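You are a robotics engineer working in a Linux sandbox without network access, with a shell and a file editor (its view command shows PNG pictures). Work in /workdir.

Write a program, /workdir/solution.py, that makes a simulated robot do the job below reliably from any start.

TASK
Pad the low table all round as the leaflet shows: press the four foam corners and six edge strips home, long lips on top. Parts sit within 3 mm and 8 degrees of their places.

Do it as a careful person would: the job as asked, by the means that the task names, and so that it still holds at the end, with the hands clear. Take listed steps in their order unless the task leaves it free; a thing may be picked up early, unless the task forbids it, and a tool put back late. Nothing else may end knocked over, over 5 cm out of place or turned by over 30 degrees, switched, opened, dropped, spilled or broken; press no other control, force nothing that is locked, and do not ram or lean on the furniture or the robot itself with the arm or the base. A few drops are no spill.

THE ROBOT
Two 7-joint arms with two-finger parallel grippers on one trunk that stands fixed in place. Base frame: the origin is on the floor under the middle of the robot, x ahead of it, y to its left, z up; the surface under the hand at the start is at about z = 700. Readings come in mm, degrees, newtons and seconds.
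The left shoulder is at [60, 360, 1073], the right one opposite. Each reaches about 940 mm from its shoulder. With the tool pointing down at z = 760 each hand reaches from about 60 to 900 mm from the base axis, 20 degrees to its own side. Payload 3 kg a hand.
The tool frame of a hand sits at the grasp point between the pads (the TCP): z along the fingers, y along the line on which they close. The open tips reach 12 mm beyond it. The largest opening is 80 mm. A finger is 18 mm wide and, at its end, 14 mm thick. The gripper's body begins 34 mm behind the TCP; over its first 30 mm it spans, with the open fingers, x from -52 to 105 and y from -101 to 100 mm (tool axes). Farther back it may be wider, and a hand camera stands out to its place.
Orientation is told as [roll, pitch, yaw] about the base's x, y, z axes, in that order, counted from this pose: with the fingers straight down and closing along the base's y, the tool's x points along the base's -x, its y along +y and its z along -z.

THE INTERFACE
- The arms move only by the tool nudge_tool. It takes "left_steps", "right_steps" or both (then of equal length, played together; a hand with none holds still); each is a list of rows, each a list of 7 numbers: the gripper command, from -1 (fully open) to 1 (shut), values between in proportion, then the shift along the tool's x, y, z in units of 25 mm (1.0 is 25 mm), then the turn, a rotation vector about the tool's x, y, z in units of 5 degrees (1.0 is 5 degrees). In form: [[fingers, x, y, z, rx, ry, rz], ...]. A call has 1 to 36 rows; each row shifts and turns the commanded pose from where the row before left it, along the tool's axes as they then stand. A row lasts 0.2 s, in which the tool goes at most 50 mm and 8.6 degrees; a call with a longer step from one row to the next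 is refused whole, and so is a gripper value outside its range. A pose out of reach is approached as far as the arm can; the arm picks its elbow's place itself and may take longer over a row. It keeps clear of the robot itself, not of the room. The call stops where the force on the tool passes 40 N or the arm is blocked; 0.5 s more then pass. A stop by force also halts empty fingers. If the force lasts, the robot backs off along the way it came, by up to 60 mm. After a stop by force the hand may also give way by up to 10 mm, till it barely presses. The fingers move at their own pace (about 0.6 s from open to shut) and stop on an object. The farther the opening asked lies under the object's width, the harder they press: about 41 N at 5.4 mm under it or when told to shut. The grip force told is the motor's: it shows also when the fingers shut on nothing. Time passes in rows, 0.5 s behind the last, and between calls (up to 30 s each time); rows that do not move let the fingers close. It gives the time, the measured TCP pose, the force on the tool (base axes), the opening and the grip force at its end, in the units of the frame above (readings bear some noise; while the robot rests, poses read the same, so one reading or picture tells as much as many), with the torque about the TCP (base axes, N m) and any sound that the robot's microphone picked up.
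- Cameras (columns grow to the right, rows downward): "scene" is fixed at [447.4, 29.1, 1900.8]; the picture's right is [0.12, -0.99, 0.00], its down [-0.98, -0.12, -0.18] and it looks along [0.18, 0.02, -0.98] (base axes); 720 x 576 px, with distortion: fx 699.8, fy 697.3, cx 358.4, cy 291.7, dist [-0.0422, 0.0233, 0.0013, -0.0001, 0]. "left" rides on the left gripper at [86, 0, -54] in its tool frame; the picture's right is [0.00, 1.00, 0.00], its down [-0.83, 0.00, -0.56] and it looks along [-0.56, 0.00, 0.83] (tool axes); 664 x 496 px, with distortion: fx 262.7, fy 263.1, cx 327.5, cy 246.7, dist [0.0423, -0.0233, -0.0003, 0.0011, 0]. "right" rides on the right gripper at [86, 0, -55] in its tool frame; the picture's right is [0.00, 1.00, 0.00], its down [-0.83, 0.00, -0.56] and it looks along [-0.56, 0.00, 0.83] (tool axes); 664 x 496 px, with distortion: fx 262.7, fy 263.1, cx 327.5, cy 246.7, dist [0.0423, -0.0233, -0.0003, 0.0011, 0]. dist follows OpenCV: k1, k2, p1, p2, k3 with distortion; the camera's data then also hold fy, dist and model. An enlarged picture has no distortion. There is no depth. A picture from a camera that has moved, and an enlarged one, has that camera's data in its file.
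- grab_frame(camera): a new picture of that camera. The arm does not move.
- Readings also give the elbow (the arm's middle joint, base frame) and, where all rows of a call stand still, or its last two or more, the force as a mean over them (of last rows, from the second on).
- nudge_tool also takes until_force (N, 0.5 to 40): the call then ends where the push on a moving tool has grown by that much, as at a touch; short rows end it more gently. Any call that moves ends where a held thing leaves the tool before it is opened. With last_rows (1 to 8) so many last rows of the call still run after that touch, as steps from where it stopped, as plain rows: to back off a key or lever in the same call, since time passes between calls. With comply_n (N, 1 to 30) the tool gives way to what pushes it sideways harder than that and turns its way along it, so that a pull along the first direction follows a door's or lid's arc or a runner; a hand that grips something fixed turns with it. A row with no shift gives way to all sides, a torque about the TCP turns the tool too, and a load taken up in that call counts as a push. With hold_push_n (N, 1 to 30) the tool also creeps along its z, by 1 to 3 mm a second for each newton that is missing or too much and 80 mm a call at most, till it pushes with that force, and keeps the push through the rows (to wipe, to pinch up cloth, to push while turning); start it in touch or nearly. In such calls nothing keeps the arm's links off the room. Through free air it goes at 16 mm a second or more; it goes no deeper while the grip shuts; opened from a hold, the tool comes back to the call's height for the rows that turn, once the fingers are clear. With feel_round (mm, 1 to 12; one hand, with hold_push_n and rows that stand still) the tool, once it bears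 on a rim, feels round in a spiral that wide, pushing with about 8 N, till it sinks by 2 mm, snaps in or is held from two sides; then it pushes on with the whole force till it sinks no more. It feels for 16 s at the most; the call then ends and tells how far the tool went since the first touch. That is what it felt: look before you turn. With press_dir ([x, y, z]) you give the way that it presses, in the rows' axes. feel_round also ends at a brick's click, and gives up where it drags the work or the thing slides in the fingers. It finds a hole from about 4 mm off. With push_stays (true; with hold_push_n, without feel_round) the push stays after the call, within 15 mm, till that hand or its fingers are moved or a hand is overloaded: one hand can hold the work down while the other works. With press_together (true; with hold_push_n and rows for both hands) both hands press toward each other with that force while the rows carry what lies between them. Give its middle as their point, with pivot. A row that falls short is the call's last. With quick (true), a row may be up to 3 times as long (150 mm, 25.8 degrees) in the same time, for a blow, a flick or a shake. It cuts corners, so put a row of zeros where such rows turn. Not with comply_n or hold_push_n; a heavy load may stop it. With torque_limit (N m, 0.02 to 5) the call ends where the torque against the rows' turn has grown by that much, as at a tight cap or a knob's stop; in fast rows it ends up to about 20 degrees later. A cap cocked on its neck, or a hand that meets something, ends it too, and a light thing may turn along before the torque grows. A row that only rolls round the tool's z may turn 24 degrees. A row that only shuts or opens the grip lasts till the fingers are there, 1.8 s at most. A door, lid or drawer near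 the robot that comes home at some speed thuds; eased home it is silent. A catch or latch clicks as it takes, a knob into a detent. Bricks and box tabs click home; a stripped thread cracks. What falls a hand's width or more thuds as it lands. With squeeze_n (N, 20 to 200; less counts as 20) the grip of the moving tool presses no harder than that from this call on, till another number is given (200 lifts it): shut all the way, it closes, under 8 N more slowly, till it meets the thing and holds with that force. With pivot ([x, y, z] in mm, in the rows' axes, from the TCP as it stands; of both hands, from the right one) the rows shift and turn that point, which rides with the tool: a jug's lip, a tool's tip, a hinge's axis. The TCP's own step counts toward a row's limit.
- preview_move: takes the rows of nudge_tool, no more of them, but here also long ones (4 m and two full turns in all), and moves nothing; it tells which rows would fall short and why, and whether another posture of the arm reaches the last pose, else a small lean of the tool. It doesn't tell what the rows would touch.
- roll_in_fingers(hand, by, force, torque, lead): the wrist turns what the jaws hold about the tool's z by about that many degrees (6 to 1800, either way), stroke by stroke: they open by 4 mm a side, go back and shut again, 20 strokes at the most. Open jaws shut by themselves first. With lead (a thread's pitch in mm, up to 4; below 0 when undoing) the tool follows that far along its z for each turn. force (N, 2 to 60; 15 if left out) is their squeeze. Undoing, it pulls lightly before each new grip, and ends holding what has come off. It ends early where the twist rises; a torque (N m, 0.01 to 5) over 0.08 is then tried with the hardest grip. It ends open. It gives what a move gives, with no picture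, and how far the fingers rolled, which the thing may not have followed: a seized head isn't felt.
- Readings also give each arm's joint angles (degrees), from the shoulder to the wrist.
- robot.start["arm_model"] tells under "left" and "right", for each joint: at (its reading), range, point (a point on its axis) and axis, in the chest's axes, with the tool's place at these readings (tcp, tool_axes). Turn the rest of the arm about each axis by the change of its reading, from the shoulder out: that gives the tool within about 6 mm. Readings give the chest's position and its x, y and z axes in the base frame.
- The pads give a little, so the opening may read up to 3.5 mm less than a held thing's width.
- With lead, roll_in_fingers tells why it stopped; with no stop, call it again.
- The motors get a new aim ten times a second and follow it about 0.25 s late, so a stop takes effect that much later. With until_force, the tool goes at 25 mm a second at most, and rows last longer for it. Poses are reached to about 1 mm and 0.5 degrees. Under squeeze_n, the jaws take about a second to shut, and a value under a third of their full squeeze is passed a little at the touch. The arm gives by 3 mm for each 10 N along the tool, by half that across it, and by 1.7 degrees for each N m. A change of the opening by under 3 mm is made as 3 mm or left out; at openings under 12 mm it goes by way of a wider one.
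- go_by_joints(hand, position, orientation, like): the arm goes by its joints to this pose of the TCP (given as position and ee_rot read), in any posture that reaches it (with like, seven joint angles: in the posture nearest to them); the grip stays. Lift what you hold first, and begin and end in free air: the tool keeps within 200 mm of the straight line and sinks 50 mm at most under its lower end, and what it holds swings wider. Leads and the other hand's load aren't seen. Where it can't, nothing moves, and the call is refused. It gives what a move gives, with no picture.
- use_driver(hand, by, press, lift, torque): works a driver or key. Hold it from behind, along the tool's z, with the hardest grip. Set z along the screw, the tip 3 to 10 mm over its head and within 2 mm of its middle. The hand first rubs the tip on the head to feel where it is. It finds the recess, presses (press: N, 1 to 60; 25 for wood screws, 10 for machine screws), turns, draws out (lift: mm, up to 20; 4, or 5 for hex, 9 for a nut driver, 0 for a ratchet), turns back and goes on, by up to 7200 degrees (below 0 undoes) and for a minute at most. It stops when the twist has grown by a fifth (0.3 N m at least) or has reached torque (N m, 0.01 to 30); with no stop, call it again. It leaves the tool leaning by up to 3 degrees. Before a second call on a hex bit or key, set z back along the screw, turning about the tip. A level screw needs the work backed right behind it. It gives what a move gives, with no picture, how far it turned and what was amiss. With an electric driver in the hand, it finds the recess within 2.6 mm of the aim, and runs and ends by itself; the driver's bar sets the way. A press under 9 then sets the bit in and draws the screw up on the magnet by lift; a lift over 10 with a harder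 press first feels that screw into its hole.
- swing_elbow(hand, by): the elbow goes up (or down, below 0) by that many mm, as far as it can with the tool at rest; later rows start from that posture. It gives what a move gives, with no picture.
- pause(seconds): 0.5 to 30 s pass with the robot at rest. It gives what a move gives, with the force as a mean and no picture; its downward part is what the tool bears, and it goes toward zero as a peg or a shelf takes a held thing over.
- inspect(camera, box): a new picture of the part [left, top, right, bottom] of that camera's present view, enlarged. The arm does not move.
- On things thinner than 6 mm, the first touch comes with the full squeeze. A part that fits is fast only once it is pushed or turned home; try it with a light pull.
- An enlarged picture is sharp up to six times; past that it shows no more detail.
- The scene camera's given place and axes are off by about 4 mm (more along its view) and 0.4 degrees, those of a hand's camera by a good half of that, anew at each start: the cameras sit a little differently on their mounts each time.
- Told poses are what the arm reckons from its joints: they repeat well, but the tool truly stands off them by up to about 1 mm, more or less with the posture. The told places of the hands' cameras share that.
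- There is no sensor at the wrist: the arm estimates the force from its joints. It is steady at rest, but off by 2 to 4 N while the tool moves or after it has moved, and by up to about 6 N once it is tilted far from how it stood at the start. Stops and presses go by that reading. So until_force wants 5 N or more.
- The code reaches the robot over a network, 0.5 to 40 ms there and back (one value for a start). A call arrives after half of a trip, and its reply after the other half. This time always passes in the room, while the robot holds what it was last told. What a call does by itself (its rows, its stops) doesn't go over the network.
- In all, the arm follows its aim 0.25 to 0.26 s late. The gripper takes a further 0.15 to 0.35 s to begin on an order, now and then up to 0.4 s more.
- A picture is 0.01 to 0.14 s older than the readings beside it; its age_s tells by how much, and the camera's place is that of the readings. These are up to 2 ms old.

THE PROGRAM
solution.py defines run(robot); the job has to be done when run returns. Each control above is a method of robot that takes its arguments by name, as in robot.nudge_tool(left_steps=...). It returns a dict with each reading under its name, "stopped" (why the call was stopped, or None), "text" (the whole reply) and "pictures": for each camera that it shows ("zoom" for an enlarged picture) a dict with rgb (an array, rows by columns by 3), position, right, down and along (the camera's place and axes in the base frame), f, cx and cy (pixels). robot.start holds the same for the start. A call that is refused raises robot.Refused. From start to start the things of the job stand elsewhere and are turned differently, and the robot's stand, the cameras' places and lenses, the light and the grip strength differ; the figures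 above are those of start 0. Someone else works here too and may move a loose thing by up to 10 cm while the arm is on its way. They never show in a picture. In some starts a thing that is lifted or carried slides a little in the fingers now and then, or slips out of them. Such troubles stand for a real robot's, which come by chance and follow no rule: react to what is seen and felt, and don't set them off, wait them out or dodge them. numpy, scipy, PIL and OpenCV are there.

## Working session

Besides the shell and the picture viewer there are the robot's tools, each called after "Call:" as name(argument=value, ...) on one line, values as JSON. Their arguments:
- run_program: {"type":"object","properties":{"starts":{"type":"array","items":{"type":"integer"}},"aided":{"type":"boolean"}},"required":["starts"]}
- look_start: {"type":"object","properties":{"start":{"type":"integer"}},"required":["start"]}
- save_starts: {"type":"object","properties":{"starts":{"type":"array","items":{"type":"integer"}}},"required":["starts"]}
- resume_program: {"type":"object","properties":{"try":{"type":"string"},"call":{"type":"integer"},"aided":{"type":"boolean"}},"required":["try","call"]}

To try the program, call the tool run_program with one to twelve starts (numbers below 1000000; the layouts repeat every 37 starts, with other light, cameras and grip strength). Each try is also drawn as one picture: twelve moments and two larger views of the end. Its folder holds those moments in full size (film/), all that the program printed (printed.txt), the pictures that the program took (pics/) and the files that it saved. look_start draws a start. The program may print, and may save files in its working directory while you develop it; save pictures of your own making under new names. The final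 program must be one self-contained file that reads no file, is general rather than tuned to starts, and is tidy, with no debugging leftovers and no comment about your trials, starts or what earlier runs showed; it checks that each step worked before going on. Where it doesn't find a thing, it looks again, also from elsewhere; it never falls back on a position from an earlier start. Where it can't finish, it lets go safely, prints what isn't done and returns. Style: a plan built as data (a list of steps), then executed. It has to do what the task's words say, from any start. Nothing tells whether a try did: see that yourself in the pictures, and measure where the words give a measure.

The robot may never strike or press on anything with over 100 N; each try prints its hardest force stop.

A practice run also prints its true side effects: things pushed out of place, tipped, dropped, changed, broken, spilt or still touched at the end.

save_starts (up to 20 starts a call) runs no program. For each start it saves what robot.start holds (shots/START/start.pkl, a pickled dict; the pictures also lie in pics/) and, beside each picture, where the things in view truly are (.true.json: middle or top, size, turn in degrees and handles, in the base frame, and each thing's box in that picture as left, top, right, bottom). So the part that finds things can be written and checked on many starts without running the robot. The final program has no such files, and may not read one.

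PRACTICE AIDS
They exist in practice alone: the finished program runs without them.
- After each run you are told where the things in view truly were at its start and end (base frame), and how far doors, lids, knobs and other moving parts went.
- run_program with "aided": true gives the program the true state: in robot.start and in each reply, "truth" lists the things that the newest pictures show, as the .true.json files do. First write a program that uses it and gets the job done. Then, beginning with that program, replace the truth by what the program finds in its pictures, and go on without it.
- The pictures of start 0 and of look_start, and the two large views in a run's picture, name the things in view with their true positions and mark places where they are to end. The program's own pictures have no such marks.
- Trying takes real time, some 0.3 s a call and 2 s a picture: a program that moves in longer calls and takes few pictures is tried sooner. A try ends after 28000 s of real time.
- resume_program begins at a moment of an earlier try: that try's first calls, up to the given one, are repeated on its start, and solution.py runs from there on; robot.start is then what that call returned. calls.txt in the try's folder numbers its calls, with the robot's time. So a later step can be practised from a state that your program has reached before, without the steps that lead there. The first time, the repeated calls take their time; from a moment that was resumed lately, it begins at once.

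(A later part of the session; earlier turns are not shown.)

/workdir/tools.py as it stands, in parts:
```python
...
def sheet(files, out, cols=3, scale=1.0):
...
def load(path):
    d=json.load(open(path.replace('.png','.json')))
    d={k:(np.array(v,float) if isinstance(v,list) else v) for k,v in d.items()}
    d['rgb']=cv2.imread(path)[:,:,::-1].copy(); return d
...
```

```bash
cd /workdir && cat src/f_routes.py src/g_grips.py dev.py off.py mk.sh last.sh tools.py
```

```text
# ---------------------------------------------------------------- keeping clear

def spread_over(poses, points):
    """The points of a frame at each of its poses."""
    poses = np.asarray(poses).reshape(-1, 4, 4)
    return np.einsum("nij,pj->npi", poses[:, :3, :3], points) + poses[:, None, :3, 3]


def room_for(points, things, radii=0.0):
    """For each row of points, the least distance to any of the things."""
    room = np.full(len(points), 1e3)
    for thing in things:
        room = np.minimum(room, (thing.solid.distance(apply(inverse(thing.place), points)) - radii).min(axis=1))
    return room


def room_for_arm(arm, poses, joints, things):
    """The least distance of the gripper's body and of the arm's links from the things."""
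    links = arm.beads[:, 3] > 45
    return np.minimum(room_for(spread_over(poses, HAND_SHELL), things),
                      room_for(arm.spheres(joints)[:, links], things, arm.beads[links, 3]))


def room_between(arm, joints, other, other_joints):
    """For each posture of the one arm, the least distance to any posture of the other."""
    theirs = other.spheres(other_joints).reshape(-1, 3)
    radii = arm.beads[:, 3, None] + np.tile(other.beads[:, 3], len(theirs) // len(other.beads))
    return np.array([(cdist(mine, theirs) - radii).min() for mine in arm.spheres(joints)])


def swing(start, goal, long_way):
    """Poses from start to goal, turning about the upright either way round."""
    first, last = heading(start[:3, 1]), heading(goal[:3, 1])
    yaw = wrap(last - first)
    yaw -= 360 * np.sign(yaw) * long_way
    unturned = shift(*goal[:3, 3]) @ turn("z", -yaw) @ shift(*-goal[:3, 3]) @ goal
    length, angle = gap(start, unturned)
    count = int(np.ceil(max(length / 40, (abs(yaw) + angle) / 8, 1)))
    way = [between(start, unturned, (k + 1) / count) for k in range(count)]
    for k, pose in enumerate(way):
        pose[:3, :3] = turn("z", yaw * (k + 1) / count)[:3, :3] @ pose[:3, :3]
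    return way


def follow(arm, way, joints):
    """The postures along a way, or None where the arm cannot follow it."""
    postures = []
    for pose in way:
        joints, there = arm.solve(pose, joints, rounds=6)
        if not there[0] or arm.slack(joints)[0] < 3:
            return None
        postures.append(joints[0])
    return np.array(postures)


def routes(hand, goal, cruise):
    """Ways up from where the hand is, across and down to the goal, the plainest first."""
    start = hand.pose
    side = hand.arm.points[0] * (1, 0.9, 1) + (430, 0, 0)
    for extra, detour in ((0, False), (90, False), (0, True), (200, False), (120, True)):
        up, over = (raised(pose, max(cruise + extra - pose[2, 3], 0)) for pose in (start, goal))
        for long_way in (False, True):
            across = swing(up, over, long_way)
            if detour:
                middle = across[len(across) // 2]
                middle = shift(*(side - middle[:3, 3]) * (1, 1, 0)) @ middle
                across = swing(up, middle, False) + swing(middle, over, False)
            yield [pose for pose in divide([start, up], 40, 8) + across + divide([over, goal], 40, 8)]


# ---------------------------------------------------------------- grips and seats

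@dataclass
class Grip:
    pose: np.ndarray  # of the tool, in the guard's frame
    width: float
    cost: float


def grip_on(kind, lean, rake, flip, leg=1, tip=7.0):
    """A grip from above whose finger on the open side stays over the table's top.

    A strip is taken across, a corner between the end of one leg and the back of the other.  The hand
    leans outwards, so that the pads face each other through the foam, and may be raked sideways.
    """
    frame = shift() if kind == "strip" else shift(CORNER_TIP) @ turn("z", 45 * leg) @ shift(y=-20 * leg)
    tool = turn("y", -lean) @ turn("x", rake) @ turn("z", 90 * flip) @ FINGERS_DOWN
    across = turn("y", -lean)[:3, 0]
    points = apply(inverse(frame), SOLIDS[kind].points)
    back, front = (points @ across).min(), (points @ across).max()
    width = front - back
    tool = shift(*across * (back + front) / 2) @ tool
    fingers = apply(tool, finger_shell(width - 6.5))
    lowest = fingers[fingers @ across > (back + front) / 2, 2].min()
    tool = shift(*turn("y", -lean)[:3, 2] * (tip - lowest) / np.cos(np.radians(lean))) @ tool
    return Grip(frame @ tool, width, (rake / 25) ** 2)


# ---- dev helpers
import pickle
np.set_printoptions(precision=1, suppress=True, linewidth=200)
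LOG = None
def log(*a):
    global LOG
    LOG = LOG or open('log.txt', 'w')
    print(*[np.round(x, 2) if isinstance(x, (float, np.floating)) else x for x in a], file=LOG, flush=True)
def near(truth, name, p):
    c = [t for t in truth if name in t['name']]
    return min(c, key=lambda t: np.linalg.norm(np.array(t['centre'][:len(p)]) - p)) if c else None
def brief(t): return None if t is None else (t['centre'], t.get('yaw'), t.get('tilt'))
def true_part(t):
    a = t['yaw'] + 90 if 'corner' in t['name'] else (t['yaw'] + 180) % 180 - 90
    return shift(*t['centre']) @ turn('z', a)
def true_table(t): return shift(*t['centre']) @ turn('z', t['yaw']) @ shift(z=67.2)
def xgrasp(kind, tau, flip, w, h, leg=1):
    G = turn('y', -tau) @ turn('z', -90 * flip) @ FINGERS_DOWN
    c = turn('y', -tau)[:3, 0]; z = G[:3, 2]
    mid = np.array([0, 0, 5.]); k = (h - (mid[2] + w / 2 * c[2])) / z[2]
    G = shift(*(mid + (k - 12) * z)) @ G
    if kind == 'strip': return G
    return shift(-37.7) @ turn('z', 45 * leg) @ shift(33, -20 * leg) @ G
SHOTS = []
def shot(b, hand, tag, **more):
    pic = b.call('grab_frame', camera=hand.name if hasattr(hand, 'name') else hand)['pictures']
    r = b.reading
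    SHOTS.append(dict(tag=tag, cam=list(pic)[0], reading={k: v for k, v in r.items() if k != 'pictures'}, **more))
    pickle.dump(SHOTS, open('shots.pkl', 'wb'))
    return list(pic.values())[0]
def stop(b): return (b.reading['stopped'] or '')[:60], b.sounds[-2:]
def xtravel(hand, goal, cruise=980, other=None):
    for way in routes(hand, goal, cruise):
        J = follow(hand.arm, way, hand.joints)
        if J is None: continue
        o = hand.body.other(hand)
        if room_between(hand.arm, J, o.arm, o.joints).min() < 12: continue
        if not hand.body.play({hand: way}): raise Trouble(hand.body.reading['stopped'])
        return
    raise Trouble('no route')
def xhome(hand):
    xtravel(hand, shift(480, 420 * hand.arm.side, 1080) @ turn('z', -65 * hand.arm.side) @ FINGERS_DOWN)
def xhold(holder, pusher, T, seat, poses):
    J, c = pusher.arm.reach(poses)
    cand = []
    for x in (-120, -80, -40, 0, 40, 80, 120):
        for yaw in range(0, 360, 30):
            for lean in (0, 12, 24):
                p = apply(T, (x, 0, 5.8))
                cand.append((shift(*p) @ turn('z', yaw) @ turn('y', lean) @ FINGERS_DOWN @ shift(z=-12), abs(np.cross(p - seat[:3, 3], seat[:3, 0])[2]), lean))
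    H, ch = holder.arm.reach([c[0] for c in cand])
    room = room_between(holder.arm, H, pusher.arm, J)
    cost = ch + np.array([(c[1] / 40) ** 2 + (c[2] / 30) ** 2 for c in cand]) + (np.maximum(60 - room, 0) / 30) ** 2
    k = np.argmin(cost); log('hold', apply(inverse(T), cand[k][0][:3, 3]), 'off', cand[k][1], 'lean', cand[k][2], 'room', room[k])
    return cand[k][0]
def xpress(holder, H, force=28):
    holder.asked = 0
    xtravel(holder, raised(H, 40)); holder.go(raised(H, 12)); f0 = holder.force
    holder.go(raised(H, -20), step=5, until_force=8)
    for _ in range(4):
        missing = force - (holder.force - f0)[2]
        if missing < 3: break
        holder.go(raised(holder.pose, -missing * 0.25), step=3)
    log('held', holder.force - f0, holder.pose[:3, 3], H[:3, 3])
def xrel(b, kind, seat_in_table):
    tb = near(b.reading['truth'], 'table', [600, 0]); T = true_table(tb); S = T @ seat_in_table
    t = near(b.reading['truth'], kind, S[:3, 3])
    return apply(inverse(S), t['centre']), t['yaw'], t['tilt'], 'T', brief(tb)
def zoom(b, hand, P, half=60):
    cam = hand.pose @ shift(86, 0, -54) @ turn('y', -34) @ turn('z', 90)
    q = apply(inverse(cam), P); u, v = 329 + 262 * q[0] / q[2], 247 + 262 * q[1] / q[2]
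    u = np.clip(u, half, 664 - half); v = np.clip(v, half * .75, 496 - half * .75)
    b.call('inspect', camera=hand.name, box=[int(u - half), int(v - half * .75), int(u + half), int(v + half * .75)])

ARM_MODEL = {'left': {'at': [6.41, -5.38, 4.72, 115.33, 0.48, 70.02, 10.96], 'range': [[-164.0, 164.0], [-99.0, 99.0], [-164.0, 164.0], [6.0, 174.0], [-164.0, 164.0], [-33.0, 179.0], [-209.0, 119.0]], 'point': [[60.0, 360.0, 0.0], [60.0, 360.0, 0.0], [30.6, 363.3, 314.6], [111.2, 347.4, 322.3], [493.0, 272.9, 268.7], [493.0, 272.9, 268.7], [579.4, 256.1, 161.7]], 'axis': [[0.0, 0.0, -1.0], [0.1116, 0.9938, 0.0], [0.0931, -0.0105, -0.9956], [0.1927, 0.9812, 0.0077], [-0.9227, 0.1785, 0.3416], [0.1899, 0.9818, -0.0002], [0.0, 0.0002, 1.0]], 'slides': [0.0, 0.0, 0.0, 0.0, 0.0, 0.0, 0.0], 'tcp': [579.4, 256.1, 61.7], 'tool_axes': [[-1.0, -0.0002, 0.0], [-0.0002, 1.0, -0.0002], [0.0, -0.0002, -1.0]]}, 'right': {'at': [1.54, -5.35, 2.44, 117.15, 0.15, 68.14, 3.88], 'range': [[-164.0, 164.0], [-99.0, 99.0], [-164.0, 164.0], [6.0, 174.0], [-164.0, 164.0], [-33.0, 179.0], [-209.0, 119.0]], 'point': [[60.0, -360.0, 0.0], [60.0, -360.0, 0.0], [30.5, -360.8, 314.6], [112.5, -355.1, 322.3], [498.8, -328.6, 256.3], [498.8, -328.6, 256.3], [586.7, -322.7, 149.4]], 'axis': [[0.0, 0.0, 1.0], [-0.0268, 0.9996, 0.0], [-0.0932, -0.0025, 0.9956], [-0.0692, 0.9976, -0.004], [0.9264, 0.0627, -0.3714], [-0.0682, 0.9977, -0.0016], [0.0011, -0.0015, -1.0]], 'slides': [0.0, 0.0, 0.0, 0.0, 0.0, 0.0, 0.0], 'tcp': [586.8, -322.9, 49.4], 'tool_axes': [[-1.0, -0.0005, -0.0011], [-0.0005, 1.0, -0.0015], [0.0011, -0.0015, -1.0]]}}
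def looking(eye, yaw, pitch):
    return shift(*eye) @ turn('z', yaw) @ turn('y', pitch) @ FINGERS_DOWN @ shift(-86, 0, 54)
"""offline helpers"""
import json
import glob, pickle
from lib import *
from tools import sheet, load
exec(open('dev.py').read())
class FakeRobot:
    def __init__(s, start): s.start = start
def views_of(run, start=36):
    S = pickle.load(open(f'{run}/shots.pkl', 'rb'))
    files = [f for f in sorted(glob.glob(f'{run}/pics/*.png')) if 'zoom' not in f][3:]
    b = Body(FakeRobot(pickle.load(open(f'shots/{start}/start.pkl', 'rb'))))
    cams = {n: Camera() for n in ('left', 'right', 'scene')}
    for s, f in zip(S, files):
        b.reading = s['reading']; owner = {h.name: h for h in b.hands}.get(s['cam'])
        s['view'] = View(load(f), cams[s['cam']], b.hands, owner); s['hand'] = owner
    return S, b, cams
def overlay(view, things, scale=2, robot=False, box=None):
    im = cv2.resize(np.clip(view.rgb[:, :, ::-1] * 1.3, 0, 255).astype('u1'), None, fx=scale, fy=scale, interpolation=cv2.INTER_CUBIC)
    if robot:
        g = np.mgrid[0:view.size[1], 0:view.size[0]][::-1].reshape(2, -1).T
        m = np.isfinite(view.robot_depth(view.rays(g))).reshape(view.size[::-1]).astype('u1')
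        cv2.drawContours(im, [c * scale for c in cv2.findContours(m, cv2.RETR_LIST, cv2.CHAIN_APPROX_NONE)[0]], -1, (255, 255, 0), 1)
    for t in things:
        if not t.colour: continue
        pts, across = view.outline(t, things)
        if not len(pts): continue
        px = view.pixels(apply(view.frame_of(t), pts)); off, found = view.find_edges(px, across, t.colour, 3)
        for p, o, f in zip(px, off, found):
            cv2.circle(im, tuple(((p + .5) * scale * 16 - 8).astype(int)), 20, (0, 255, 0) if f and abs(o) < 1.2 else (0, 160, 255) if f else (0, 0, 255), -1, cv2.LINE_AA, 4)
    if box: im = im[box[1] * scale:box[3] * scale, box[0] * scale:box[2] * scale]
    return im
def show6(p): 
    t = untwist(p); return np.r_[t[:3], np.degrees(t[3:])]
#!/bin/bash
# usage: mk.sh [extra files]  -> lib.py from src, solution.py = lib + extras
cd /workdir; cat src/*.py > lib.py; cat lib.py "$@" > solution.py; python3 -c "import ast;ast.parse(open('solution.py').read())"
#!/bin/bash
# prints the logs of the last run_program call
N=$(ls -d /workdir/runs/* | tail -1 | sed 's/.*\///;s/_.*//')
for d in /workdir/runs/${N}_*; do echo "== $(basename $d)"; cut -c1-${W:-260} $d/log.txt | tail -${1:-60}; done
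import cv2, numpy as np
def sheet(files, out, cols=3, scale=1.0):
    ims=[cv2.imread(f) if isinstance(f,str) else f for f in files]
    ims=[cv2.resize(i,None,fx=scale,fy=scale,interpolation=cv2.INTER_AREA if scale<1 else cv2.INTER_CUBIC) for i in ims]
    h=max(i.shape[0] for i in ims); w=max(i.shape[1] for i in ims)
    rows=(len(ims)+cols-1)//cols
    S=np.zeros((rows*h,cols*w,3),np.uint8)
    for k,i in enumerate(ims):
        S[(k//cols)*h:(k//cols)*h+i.shape[0],(k%cols)*w:(k%cols)*w+i.shape[1]]=i
    cv2.imwrite(out,S)
import json
def load(path):
    d=json.load(open(path.replace('.png','.json')))
    d={k:(np.array(v,float) if isinstance(v,list) else v) for k,v in d.items()}
    d['rgb']=cv2.imread(path)[:,:,::-1].copy(); return d
def rays(pic,uv):
    uv=np.atleast_2d(np.array(uv,float))
    K=np.array([[pic['f'],0,pic['cx']],[0,pic.get('fy',pic['f']),pic['cy']],[0,0,1.]])
    xy=cv2.undistortPoints(uv.reshape(-1,1,2),K,np.array(pic.get('dist',np.zeros(5)),float)).reshape(-1,2)
    return xy[:,:1]*pic['right']+xy[:,1:]*pic['down']+pic['along']
def onplane(pic,uv,p0,n):
    r=rays(pic,uv); t=((np.array(p0)-pic['position'])@n)/(r@n); return pic['position']+r*t[:,None]
```

```bash
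cd /workdir && cat body.py t9.py && ls runs | tail -20 && ls shots/0 shots/0/pics && python3 -c "
import json
d=json.load(open('shots/0/pics/000_scene.true.json')) if __import__('os').path.exists('shots/0/pics/000_scene.true.json') else None
print(json.dumps(d)[:3500])"
```

```text
def run(robot):
    b = Body(robot); L, Rt = b.hands
    tb = near(robot.start['truth'], 'table', [600, 0]); T = true_table(tb)
    for h in b.hands:
        xtravel(h, looking((560, 330 * h.arm.side, 1200), 0, 14), cruise=1100)
    for h in b.hands: shot(b, h, 'A')
    for h in b.hands:
        xtravel(h, looking((740, 480 * h.arm.side, 1080), -80 * h.arm.side, 14), cruise=1000)
    for h in b.hands: shot(b, h, 'B')
    for h in b.hands:
        back = h.pose
        for k, (yaw, pitch, d) in enumerate([(-45, 28, 110), (-10, 20, 230)]):
            P = turn('z', yaw * h.arm.side) @ turn('y', pitch) @ FINGERS_DOWN
            ray = P[:3, :3] @ unit([-86, 0, 54])
            xtravel(h, shift(*(T[:3, 3] - d * ray)) @ P, cruise=1000); shot(b, h, 'F%d' % k)
            if k == 0: b.call('inspect', camera=h.name, box=[160, 280, 300, 385])
        xtravel(h, back, cruise=1000)
from off import *
import lib
np.set_printoptions(precision=2)
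D=[]
for s in (0,2,12,28,30,33):
    S,b,cams=views_of(f'runs/018_start{s}',s)
    T=[t for sh in S for t in sh['reading']['truth']]; T=list({(t['name'],tuple(t['centre'])):t for t in T}.values())
    tt=near(T,'table',[600,0]); 
    for h in b.hands:
        V={sh['tag']:sh['view'] for sh in S if sh['hand'] is h}
        if 'F0' not in V: continue
        align_camera(V['F0']); tb=Thing('table',true_table(tt)); fit({tb:[30,30,30,8,8,8]},list(V.values()),[tb],(25,12,6)); D.append((s,h,V,tb,tt,cams[h.name],cams[h.name].pose))
def score(x,verbose=False):
    lib.TOP_SIZE[:]=x[:3]; lib.TOP_ROUNDING=x[3]; lib.SOLIDS['table']=table_top(); out=[]
    for s,h,V,tb,tt,cam,c0 in D:
        cam.pose=c0
        r=fit({tb:[30,30,30,8,8,8],cam:[.3,.3,.3,.3,.3,.3]},list(V.values()),[tb],(5,3))
        e=[]
        for v in V.values():
            p,a,l,n=match_edges(v,tb,[tb],3); e.append((v.pixels(apply(v.frame_of(tb),p))*a).sum(1)-l)
        e=np.concatenate(e); out.append(np.mean(np.minimum(e**2,2)))
        if verbose: print(s,h.name[0],tt['tilt'],round(r[0],2),round(out[-1]**.5,2),show6(inverse(true_table(tt))@tb.pose),show6(cam.pose),np.round(e.mean(),2))
    return np.mean(out)
x=np.array([389,248,11.6,15.]); best=score(x)
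for step in (2,1,0.5):
    for k in range(4):
        for sg in (1,-1):
            while True:
                y=x.copy(); y[k]+=sg*step; v=score(y)
                if v<best: x,best=y,v
                else: break
    print(x,best)
score(x,True)
s,h,V,tb,*_=D[2]
sheet([overlay(v,[tb],1,True) for v in V.values()],'pics/a.png',2,1)
010_start73
011_start0
011_start37
011_start74
012_start34
012_start36
013_start34
013_start36
014_start36
015_start36
016_start36
017_start110
017_start35
017_start73
018_start0
018_start12
018_start2
018_start28
018_start30
018_start33
shots/0:
pics
start.pkl

shots/0/pics:
000_left.json
000_left.png
000_left.true.json
000_right.json
000_right.png
000_right.true.json
000_scene.json
000_scene.png
000_scene.true.json
{"time_s": 0.0, "things": [{"name": "low table", "centre": [609.0, 77.0, 780.0], "size": [384.0, 243.0, 146.0], "yaw": -1.0, "tilt": 3, "foot_top_z": [697.0, 864.0], "box": [251, 174, 435, 450]}, {"name": "foam corner piece", "centre": [618.0, 355.0, 732.0], "size": [93.0, 34.0, 66.0], "yaw": 41.0, "tilt": 90, "foot_top_z": [715.0, 749.0]}, {"name": "foam corner piece", "centre": [617.0, -206.0, 732.0], "size": [93.0, 34.0, 66.0], "yaw": 44.0, "tilt": 90, "foot_top_z": [715.0, 749.0], "box": [483, 313, 524, 358]}, {"name": "foam corner piece", "centre": [617.0, -304.0, 732.0], "size": [93.0, 34.0, 66.0], "yaw": 47.0, "tilt": 90, "foot_top_z": [715.0, 749.0], "box": [539, 322, 581, 364]}, {"name": "foam corner piece", "centre": [616.0, 449.0, 732.0], "size": [93.0, 34.0, 66.0], "yaw": 50.0, "tilt": 90, "foot_top_z": [715.0, 749.0]}, {"name": "foam edge strip", "centre": [711.0, 415.0, 732.0], "size": [139.0, 34.0, 34.0], "yaw": -88.0, "tilt": 90, "foot_top_z": [715.0, 749.0], "box": [106, 221, 128, 243]}, {"name": "foam edge strip",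 "centre": [711.0, -255.0, 732.0], "size": [139.0, 34.0, 34.0], "yaw": -93.0, "tilt": 90, "foot_top_z": [715.0, 749.0], "box": [497, 264, 585, 298]}, {"name": "foam edge strip", "centre": [783.0, 415.0, 732.0], "size": [139.0, 34.0, 34.0], "yaw": -91.0, "tilt": 90, "foot_top_z": [715.0, 749.0], "box": [114, 179, 141, 202]}, {"name": "foam edge strip", "centre": [783.0, -255.0, 732.0], "size": [139.0, 34.0, 34.0], "yaw": -88.0, "tilt": 90, "foot_top_z": [715.0, 749.0], "box": [500, 226, 586, 255]}, {"name": "foam edge strip", "centre": [855.0, 415.0, 732.0], "size": [139.0, 34.0, 34.0], "yaw": -93.0, "tilt": 90, "foot_top_z": [715.0, 749.0], "box": [122, 139, 204, 166]}, {"name": "foam edge strip", "centre": [855.0, -255.0, 732.0], "size": [139.0, 34.0, 34.0], "yaw": -91.0, "tilt": 90, "foot_top_z": [715.0, 749.0], "box": [504, 185, 589, 217]}]}
```

View /workdir/start0/pics/000_scene.png

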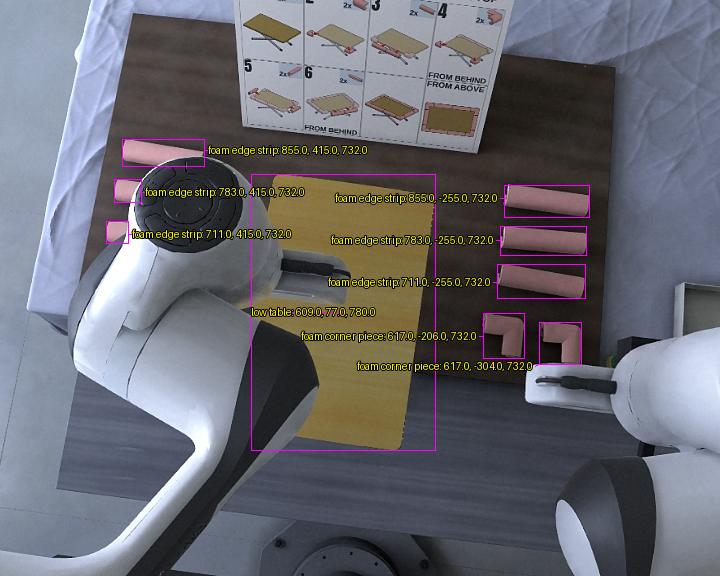

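```bash
cd /workdir && ls runs/017_start73 runs/017_start73/pics | head -60; cat runs/017_start73/log.txt | cut -c1-240 | head -70; cat runs/017_start73/printed.txt | head -20; tail -5 runs/017_start73/calls.txt | cut -c1-300
```

```text
runs/017_start73:
calls.txt
film
film.png
log.txt
pics
printed.txt
shots.pkl
solution.py

runs/017_start73/pics:
000_left.json
000_left.png
000_right.json
000_right.png
000_scene.json
000_scene.png
005_left.json
005_left.png
007_left.json
007_left.png
018_left.json
018_left.png
031_left.json
031_left.png
033_left.json
033_left.png
040_left.json
040_left.png
050_left.json
050_left.png
065_left.json
065_left.png
071_right.json
071_right.png
073_right.json
073_right.png
083_right.json
083_right.png
095_right.json
095_right.png
098_right.json
098_right.png
104_right.json
104_right.png
115_right.json
115_right.png
132_right.json
132_right.png
138_left.json
138_left.png
140_left.json
140_left.png
150_left.json
150_left.png
162_left.json
162_left.png
164_left.json
164_left.png
170_left.json
hold [-35.1   0.   16.8] off 22.06 lean 24 room 33.73
held [-8.6 -6.3 26.9] [710.3 114.9 875.3] [710.  115.1 872. ]
left corner in ('', []) (array([-3. , -0.8, -0.2]), -135.0, 90) 66.6 24.7
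released (array([-3. , -0.8, -0.2]), -135.0, 90)
-2.8:-0N(-3) -2.9:-0N(-3) -1.3:-0N(-2) -0.5:0N(-1) -0.5:1N(-1) -0.2:2N(-1) 1.0:4N(1) ['heard: snap']
end (array([ 0.6, -0.1, -0.2]), -135.0, 90, 'T', ([710.0, 80.0, 788.0], -90.0, 0))
hold [35.8  2.4 16.8] off 22.06 lean 24 room 27.17
held [-8.7  3.7 27.6] [713.2  45.  876.1] [712.4  44.2 872. ]
right corner in ('', []) (array([-3. , -0.6, -0.2]), -45.0, 90) 67.0 25.3
released (array([-3. , -0.6, -0.2]), -45.0, 90)
-3.4:-0N(-3) -2.8:0N(-3) -1.6:0N(-2) -1.1:0N(-2) -0.6:0N(-1) -0.4:1N(-1) 1.0:2N(1) ['heard: snap']
end (array([ 0.6,  0.1, -0.2]), -45.0, 90, 'T', ([710.0, 80.0, 788.0], -90.0, 0))
hold [ 4.9  0.  16.8] off 69.9 lean 24 room 9.73
held [-6.6 -3.3 25.8] [710.4  75.2 875.3] [710.   75.1 872. ]
left strip in ('', []) (array([-4.9,  1.1, -0.2]), -90.0, 92) 35.5 21.7
released (array([-4.9,  1.1, -0.2]), -90.0, 93)
-2.8:-0N(-4) -2.4:-0N(-3) -1.7:-0N(-2) -0.7:0N(-1) -0.4:1N(-1) -0.2:3N(-1) 0.9:4N(0) ['heard: snap']
Traceback (most recent call last):
  File "solution.py", line 646, in run
    xhome(hand); holder.go(raised(holder.pose, 40), step=10); xhome(holder); log('end', xrel(b, kind, seat0))
    ~~~~~^^^^^^
  File "solution.py", line 567, in xhome
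    xtravel(hand, shift(480, 420 * hand.arm.side, 1080) @ turn('z', -65 * hand.arm.side) @ FINGERS_DOWN)
    ~~~~~~~^^^^^^^^^^^^^^^^^^^^^^^^^^^^^^^^^^^^^^^^^^^^^^^^^^^^^^^^^^^^^^^^^^^^^^^^^^^^^^^^^^^^^^^^^^^^^
  File "solution.py", line 565, in xtravel
    raise Trouble('no route')
<run_path>.Trouble: no route
162 210.4 s nudge_tool
163 211.2 s nudge_tool
164 211.9 s nudge_tool
165 213.0 s nudge_tool
166 213.0 s grab_frame
```

```bash
cd /workdir && python3 - <<'E'
import json,glob
for s in range(37):
    T={}
    for f in glob.glob(f'shots/{s}/pics/*.true.json'):
        for t in json.load(open(f))['things']: T[(t['name'],tuple(t['centre']))]=t
    tb=[t for t in T.values() if 'table' in t['name']][0]
    st=[t['centre'][:2] for t in T.values() if 'strip' in t['name']]
    oth=[(t['name'],t['centre'],t['size']) for t in T.values() if not any(k in t['name'] for k in('table','foam'))]
    print(s,tb['centre'],tb['yaw'],tb['tilt'],'| strips x',min(p[0] for p in st),'y',sorted({p[1] for p in st}), oth if s in(0,30) else [o[0][:6] for o in oth])
E
```

```text
0 [609.0, 77.0, 780.0] -1.0 3 | strips x 711.0 y [-255.0, 415.0] []
1 [583.0, 67.0, 782.0] 8.0 3 | strips x 661.0 y [-305.0, 365.0] []
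2 [678.0, 41.0, 788.0] 91.0 0 | strips x 661.0 y [-305.0, 365.0] []
3 [652.0, 85.0, 780.0] -175.0 3 | strips x 761.0 y [-305.0, 364.0, 365.0] []Traceback (most recent call last):
  File "<stdin>", line 8, in <module>
KeyError: 'size'
```

```bash
cd /workdir && sed -n '/^def run/,$p' runs/017_start73/solution.py; python3 - <<'E'
import json,glob
for s in range(37):
    T={}
    for f in glob.glob(f'shots/{s}/pics/*.true.json'):
        for t in json.load(open(f))['things']: T[(t['name'],tuple(t['centre']))]=t
    tb=[t for t in T.values() if 'table' in t['name']][0]
    st=[t['centre'][:2] for t in T.values() if 'strip' in t['name']]
    oth=[(t['name'][:8],t['centre']) for t in T.values() if not any(k in t['name'] for k in('table','foam'))]
    print(s,tb['centre'],tb['yaw'],tb['tilt'],'| strips x',min(p[0] for p in st),'y',min(p[1] for p in st),max(p[1] for p in st), oth if s in(4,30) else '')
E
```

```text
def run(robot):
    b = Body(robot); L, Rt = b.hands
    for h in b.hands: xhome(h)
    truth = robot.start['truth']
    todo = [(L, 'corner', (618, 355), shift(-180.5, -109.3) @ turn('z', 45)),
            (Rt, 'corner', (617, -206), shift(180.5, -109.3) @ turn('z', 135)),
            (L, 'strip', (711, 415), shift(-69.9, -119.1) @ turn('z', 90)),
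            (Rt, 'strip', (711, -255), shift(69.9, -119.1) @ turn('z', 90))]
    for hand, kind, at, seat0 in todo:
        T = true_table(near(b.reading['truth'], 'table', [600, 0])); seat = T @ seat0
        part = true_part(near(truth + b.reading['truth'], kind, at)); holder = b.other(hand)
        grips = [grip_on(kind, 20 if kind == 'strip' else 9, 0, f, l) for f in (1, -1) for l in ((1, -1) if kind == 'corner' else (1,))]
        cost = hand.arm.reach([part @ g.pose for g in grips])[1] + hand.arm.reach([seat @ g.pose for g in grips])[1]
        cost += 100 * (room_for(spread_over([raised(part @ g.pose, z) for g in grips for z in (0, 40, 80)], HAND_SHELL), [Thing('table', T)]).reshape(-1, 3).min(1) < 10)
        g = grips[int(np.argmin(cost))]
        G = part @ g.pose
        hand.asked = min(80, g.width + 14); xtravel(hand, raised(G, 150)); shot(b, hand, 'high', part=part); hand.go(raised(G, 60)); shot(b, hand, 'pre', part=part)
        hand.go(raised(G, 25)); hand.go(G, step=5, until_force=10); hand.settle(G)
        hand.open_to(g.width - 6.5); b.wait(2)
        shot(b, hand, 'gripped', part=part)
        hand.go(raised(G, 40), step=10)
        xpress(holder, xhold(holder, hand, T, seat, [raised(seat @ shift(-d) @ g.pose, z) for d, z in ((0, 0), (20, 0), (20, 100))]), 30)
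        T = true_table(near(b.reading['truth'], 'table', [600, 0])); seat = T @ seat0
        at_ = lambda d, z=0: seat @ shift(-d, 0, z) @ g.pose
        d0 = 19 if kind == 'corner' else 40
        xtravel(hand, at_(d0, 120)); shot(b, hand, 'over', seat=seat)
        hand.go(at_(d0, 30)); shot(b, hand, 'over', seat=seat)
        hand.go(at_(d0), step=5, until_force=8); hand.settle(at_(d0)); shot(b, hand, 'level', seat=seat); f0 = hand.force
        hand.go(at_(14), step=3, until_force=12); hand.settle(at_(14)); hand.go(at_(4), step=2, until_force=12)
        log(hand.name, kind, 'in', stop(b), xrel(b, kind, seat0)[:3], hand.opening, hand.read('gripper_force'))
        hand.open_to(min(80, g.width + 10)); hand.go(raised(hand.pose, 40)); log('released', xrel(b, kind, seat0)[:3]); shot(b, hand, 'released', seat=seat)
        if not b.sounds:
            back = -33.2 if kind == 'corner' else -17.2
            P = seat @ shift(back - 9, 0, 2) @ FINGERS_DOWN
            opts = [P, P @ turn('z', 180)]; P = opts[int(np.argmin(hand.arm.reach(opts)[1]))]
            pp = lambda d, z=0: shift(*(-d * seat[:3, 0] + z * UP)) @ P
            hand.asked = 0; xtravel(hand, pp(20, 50), cruise=900); hand.go(pp(20), step=5, until_force=8); hand.settle(pp(20)); hand.go(pp(4), step=3); f0 = hand.force
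            out = []
            for d in range(26):
                ok = hand.go(shift(*(0.8 * seat[:3, 0])) @ hand.pose)
                out.append(f"{(seat[:3, 0] @ (hand.pose - P)[:3, 3]):.1f}:{-(seat[:3, 0] @ (hand.force - f0)):.0f}N({xrel(b, kind, seat0)[0][0]:.0f})")
                if b.sounds or not ok or -(seat[:3, 0] @ (hand.force - f0)) > 28: break
            log(' '.join(out), b.sounds)
            hand.go(pp(20), pp(20, 50)); shot(b, hand, 'pressed', seat=seat)
        b.sounds.clear()
        xhome(hand); holder.go(raised(holder.pose, 40), step=10); xhome(holder); log('end', xrel(b, kind, seat0))
    shot(b, 'scene', 'end')
0 [609.0, 77.0, 780.0] -1.0 3 | strips x 711.0 y -255.0 415.0 
1 [583.0, 67.0, 782.0] 8.0 3 | strips x 661.0 y -305.0 365.0 
2 [678.0, 41.0, 788.0] 91.0 0 | strips x 661.0 y -305.0 365.0 
3 [652.0, 85.0, 780.0] -175.0 3 | strips x 761.0 y -305.0 365.0 
4 [546.0, 28.0, 780.0] 170.0 3 | strips x 661.0 y -305.0 365.0 [('sponge', [522.0, -485.0, 716.0])]
5 [660.0, 80.0, 788.0] -90.0 0 | strips x 661.0 y -255.0 415.0 
6 [560.0, -14.0, 780.0] 4.0 3 | strips x 661.0 y -355.0 315.0 
7 [609.0, -53.0, 780.0] -18.0 3 | strips x 711.0 y -355.0 315.0 
8 [607.0, -32.0, 787.0] 94.0 0 | strips x 711.0 y -355.0 315.0 
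9 [617.0, 47.0, 788.0] -173.0 0 | strips x 661.0 y -305.0 365.0 
10 [650.0, 153.0, 780.0] -8.0 3 | strips x 761.0 y -155.0 515.0 
11 [557.0, 68.0, 780.0] -173.0 3 | strips x 661.0 y -305.0 365.0 
12 [605.0, 126.0, 787.0] -9.0 5 | strips x 661.0 y -205.0 465.0 
13 [577.0, 43.0, 780.0] 171.0 3 | strips x 661.0 y -305.0 365.0 
14 [710.0, -20.0, 788.0] -90.0 0 | strips x 711.0 y -355.0 315.0 
15 [637.0, -66.0, 780.0] -180.0 3 | strips x 711.0 y -355.0 315.0 
16 [560.0, 87.0, 780.0] -16.0 3 | strips x 661.0 y -255.0 415.0 
17 [637.0, 66.0, 780.0] -171.0 3 | strips x 761.0 y -205.0 465.0 
18 [594.0, 46.0, 787.0] 14.0 6 | strips x 661.0 y -255.0 415.0 
19 [556.0, 26.0, 780.0] 160.0 3 | strips x 661.0 y -305.0 365.0 
20 [688.0, 24.0, 788.0] 98.0 0 | strips x 761.0 y -305.0 365.0 
21 [606.0, 1.0, 780.0] 179.0 3 | strips x 711.0 y -355.0 315.0 
22 [547.0, 56.0, 780.0] 18.0 3 | strips x 661.0 y -305.0 365.0 
23 [660.0, 30.0, 788.0] -90.0 0 | strips x 661.0 y -305.0 365.0 
24 [652.0, 20.0, 788.0] -168.0 0 | strips x 711.0 y -355.0 315.0 
25 [661.0, 76.0, 788.0] 150.0 0 | strips x 711.0 y -255.0 415.0 
26 [532.0, 159.0, 780.0] -179.0 3 | strips x 661.0 y -255.0 415.0 
27 [626.0, 193.0, 780.0] -5.0 3 | strips x 711.0 y -205.0 465.0 
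28 [570.0, 72.0, 781.0] 85.0 6 | strips x 711.0 y -255.0 415.0 
29 [608.0, 128.0, 788.0] -92.0 0 | strips x 661.0 y -205.0 465.0 
30 [669.0, 262.0, 788.0] -179.0 0 | strips x 711.0 y -155.0 515.0 []
31 [655.0, 149.0, 788.0] -168.0 0 | strips x 711.0 y -205.0 465.0 
32 [692.0, 174.0, 788.0] -11.0 0 | strips x 711.0 y -155.0 515.0 
33 [629.0, -70.0, 788.0] 174.0 0 | strips x 661.0 y -355.0 315.0 
34 [668.0, 37.0, 788.0] -3.0 0 | strips x 661.0 y -255.0 415.0 
35 [710.0, 80.0, 788.0] -90.0 0 | strips x 711.0 y -255.0 415.0 
36 [710.0, 80.0, 788.0] -90.0 0 | strips x 711.0 y -255.0 415.0 
```

```bash
cd /workdir && ls pics | head -80; python3 - <<'E'
import cv2
im=cv2.imread('runs/018_start0/pics/000_scene.png')
import glob
print(sorted(glob.glob('runs/018_start0/pics/*.png')))
E
```

```text
a.png
b.png
s1.png
s2.png
s3.png
['runs/018_start0/pics/000_left.png', 'runs/018_start0/pics/000_right.png', 'runs/018_start0/pics/000_scene.png', 'runs/018_start0/pics/003_left.png', 'runs/018_start0/pics/004_right.png', 'runs/018_start0/pics/008_left.png', 'runs/018_start0/pics/009_right.png', 'runs/018_start0/pics/012_left.png', 'runs/018_start0/pics/013_zoom.png', 'runs/018_start0/pics/015_left.png', 'runs/018_start0/pics/019_right.png', 'runs/018_start0/pics/020_zoom.png', 'runs/018_start0/pics/023_right.png']
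```

```bash
cd /workdir && python3 - <<'E'
from tools import *
r='runs/018_start0/pics/'
sheet([r+'003_left.png',r+'004_right.png',r+'008_left.png',r+'009_right.png',r+'012_left.png',r+'015_left.png'],'pics/a.png',2,1)
im=cv2.imread(r+'000_scene.png'); cv2.imwrite('pics/b.png',cv2.resize(im[0:160,230:510],None,fx=4,fy=4,interpolation=cv2.INTER_CUBIC))
E
```

```text
(no output)
```

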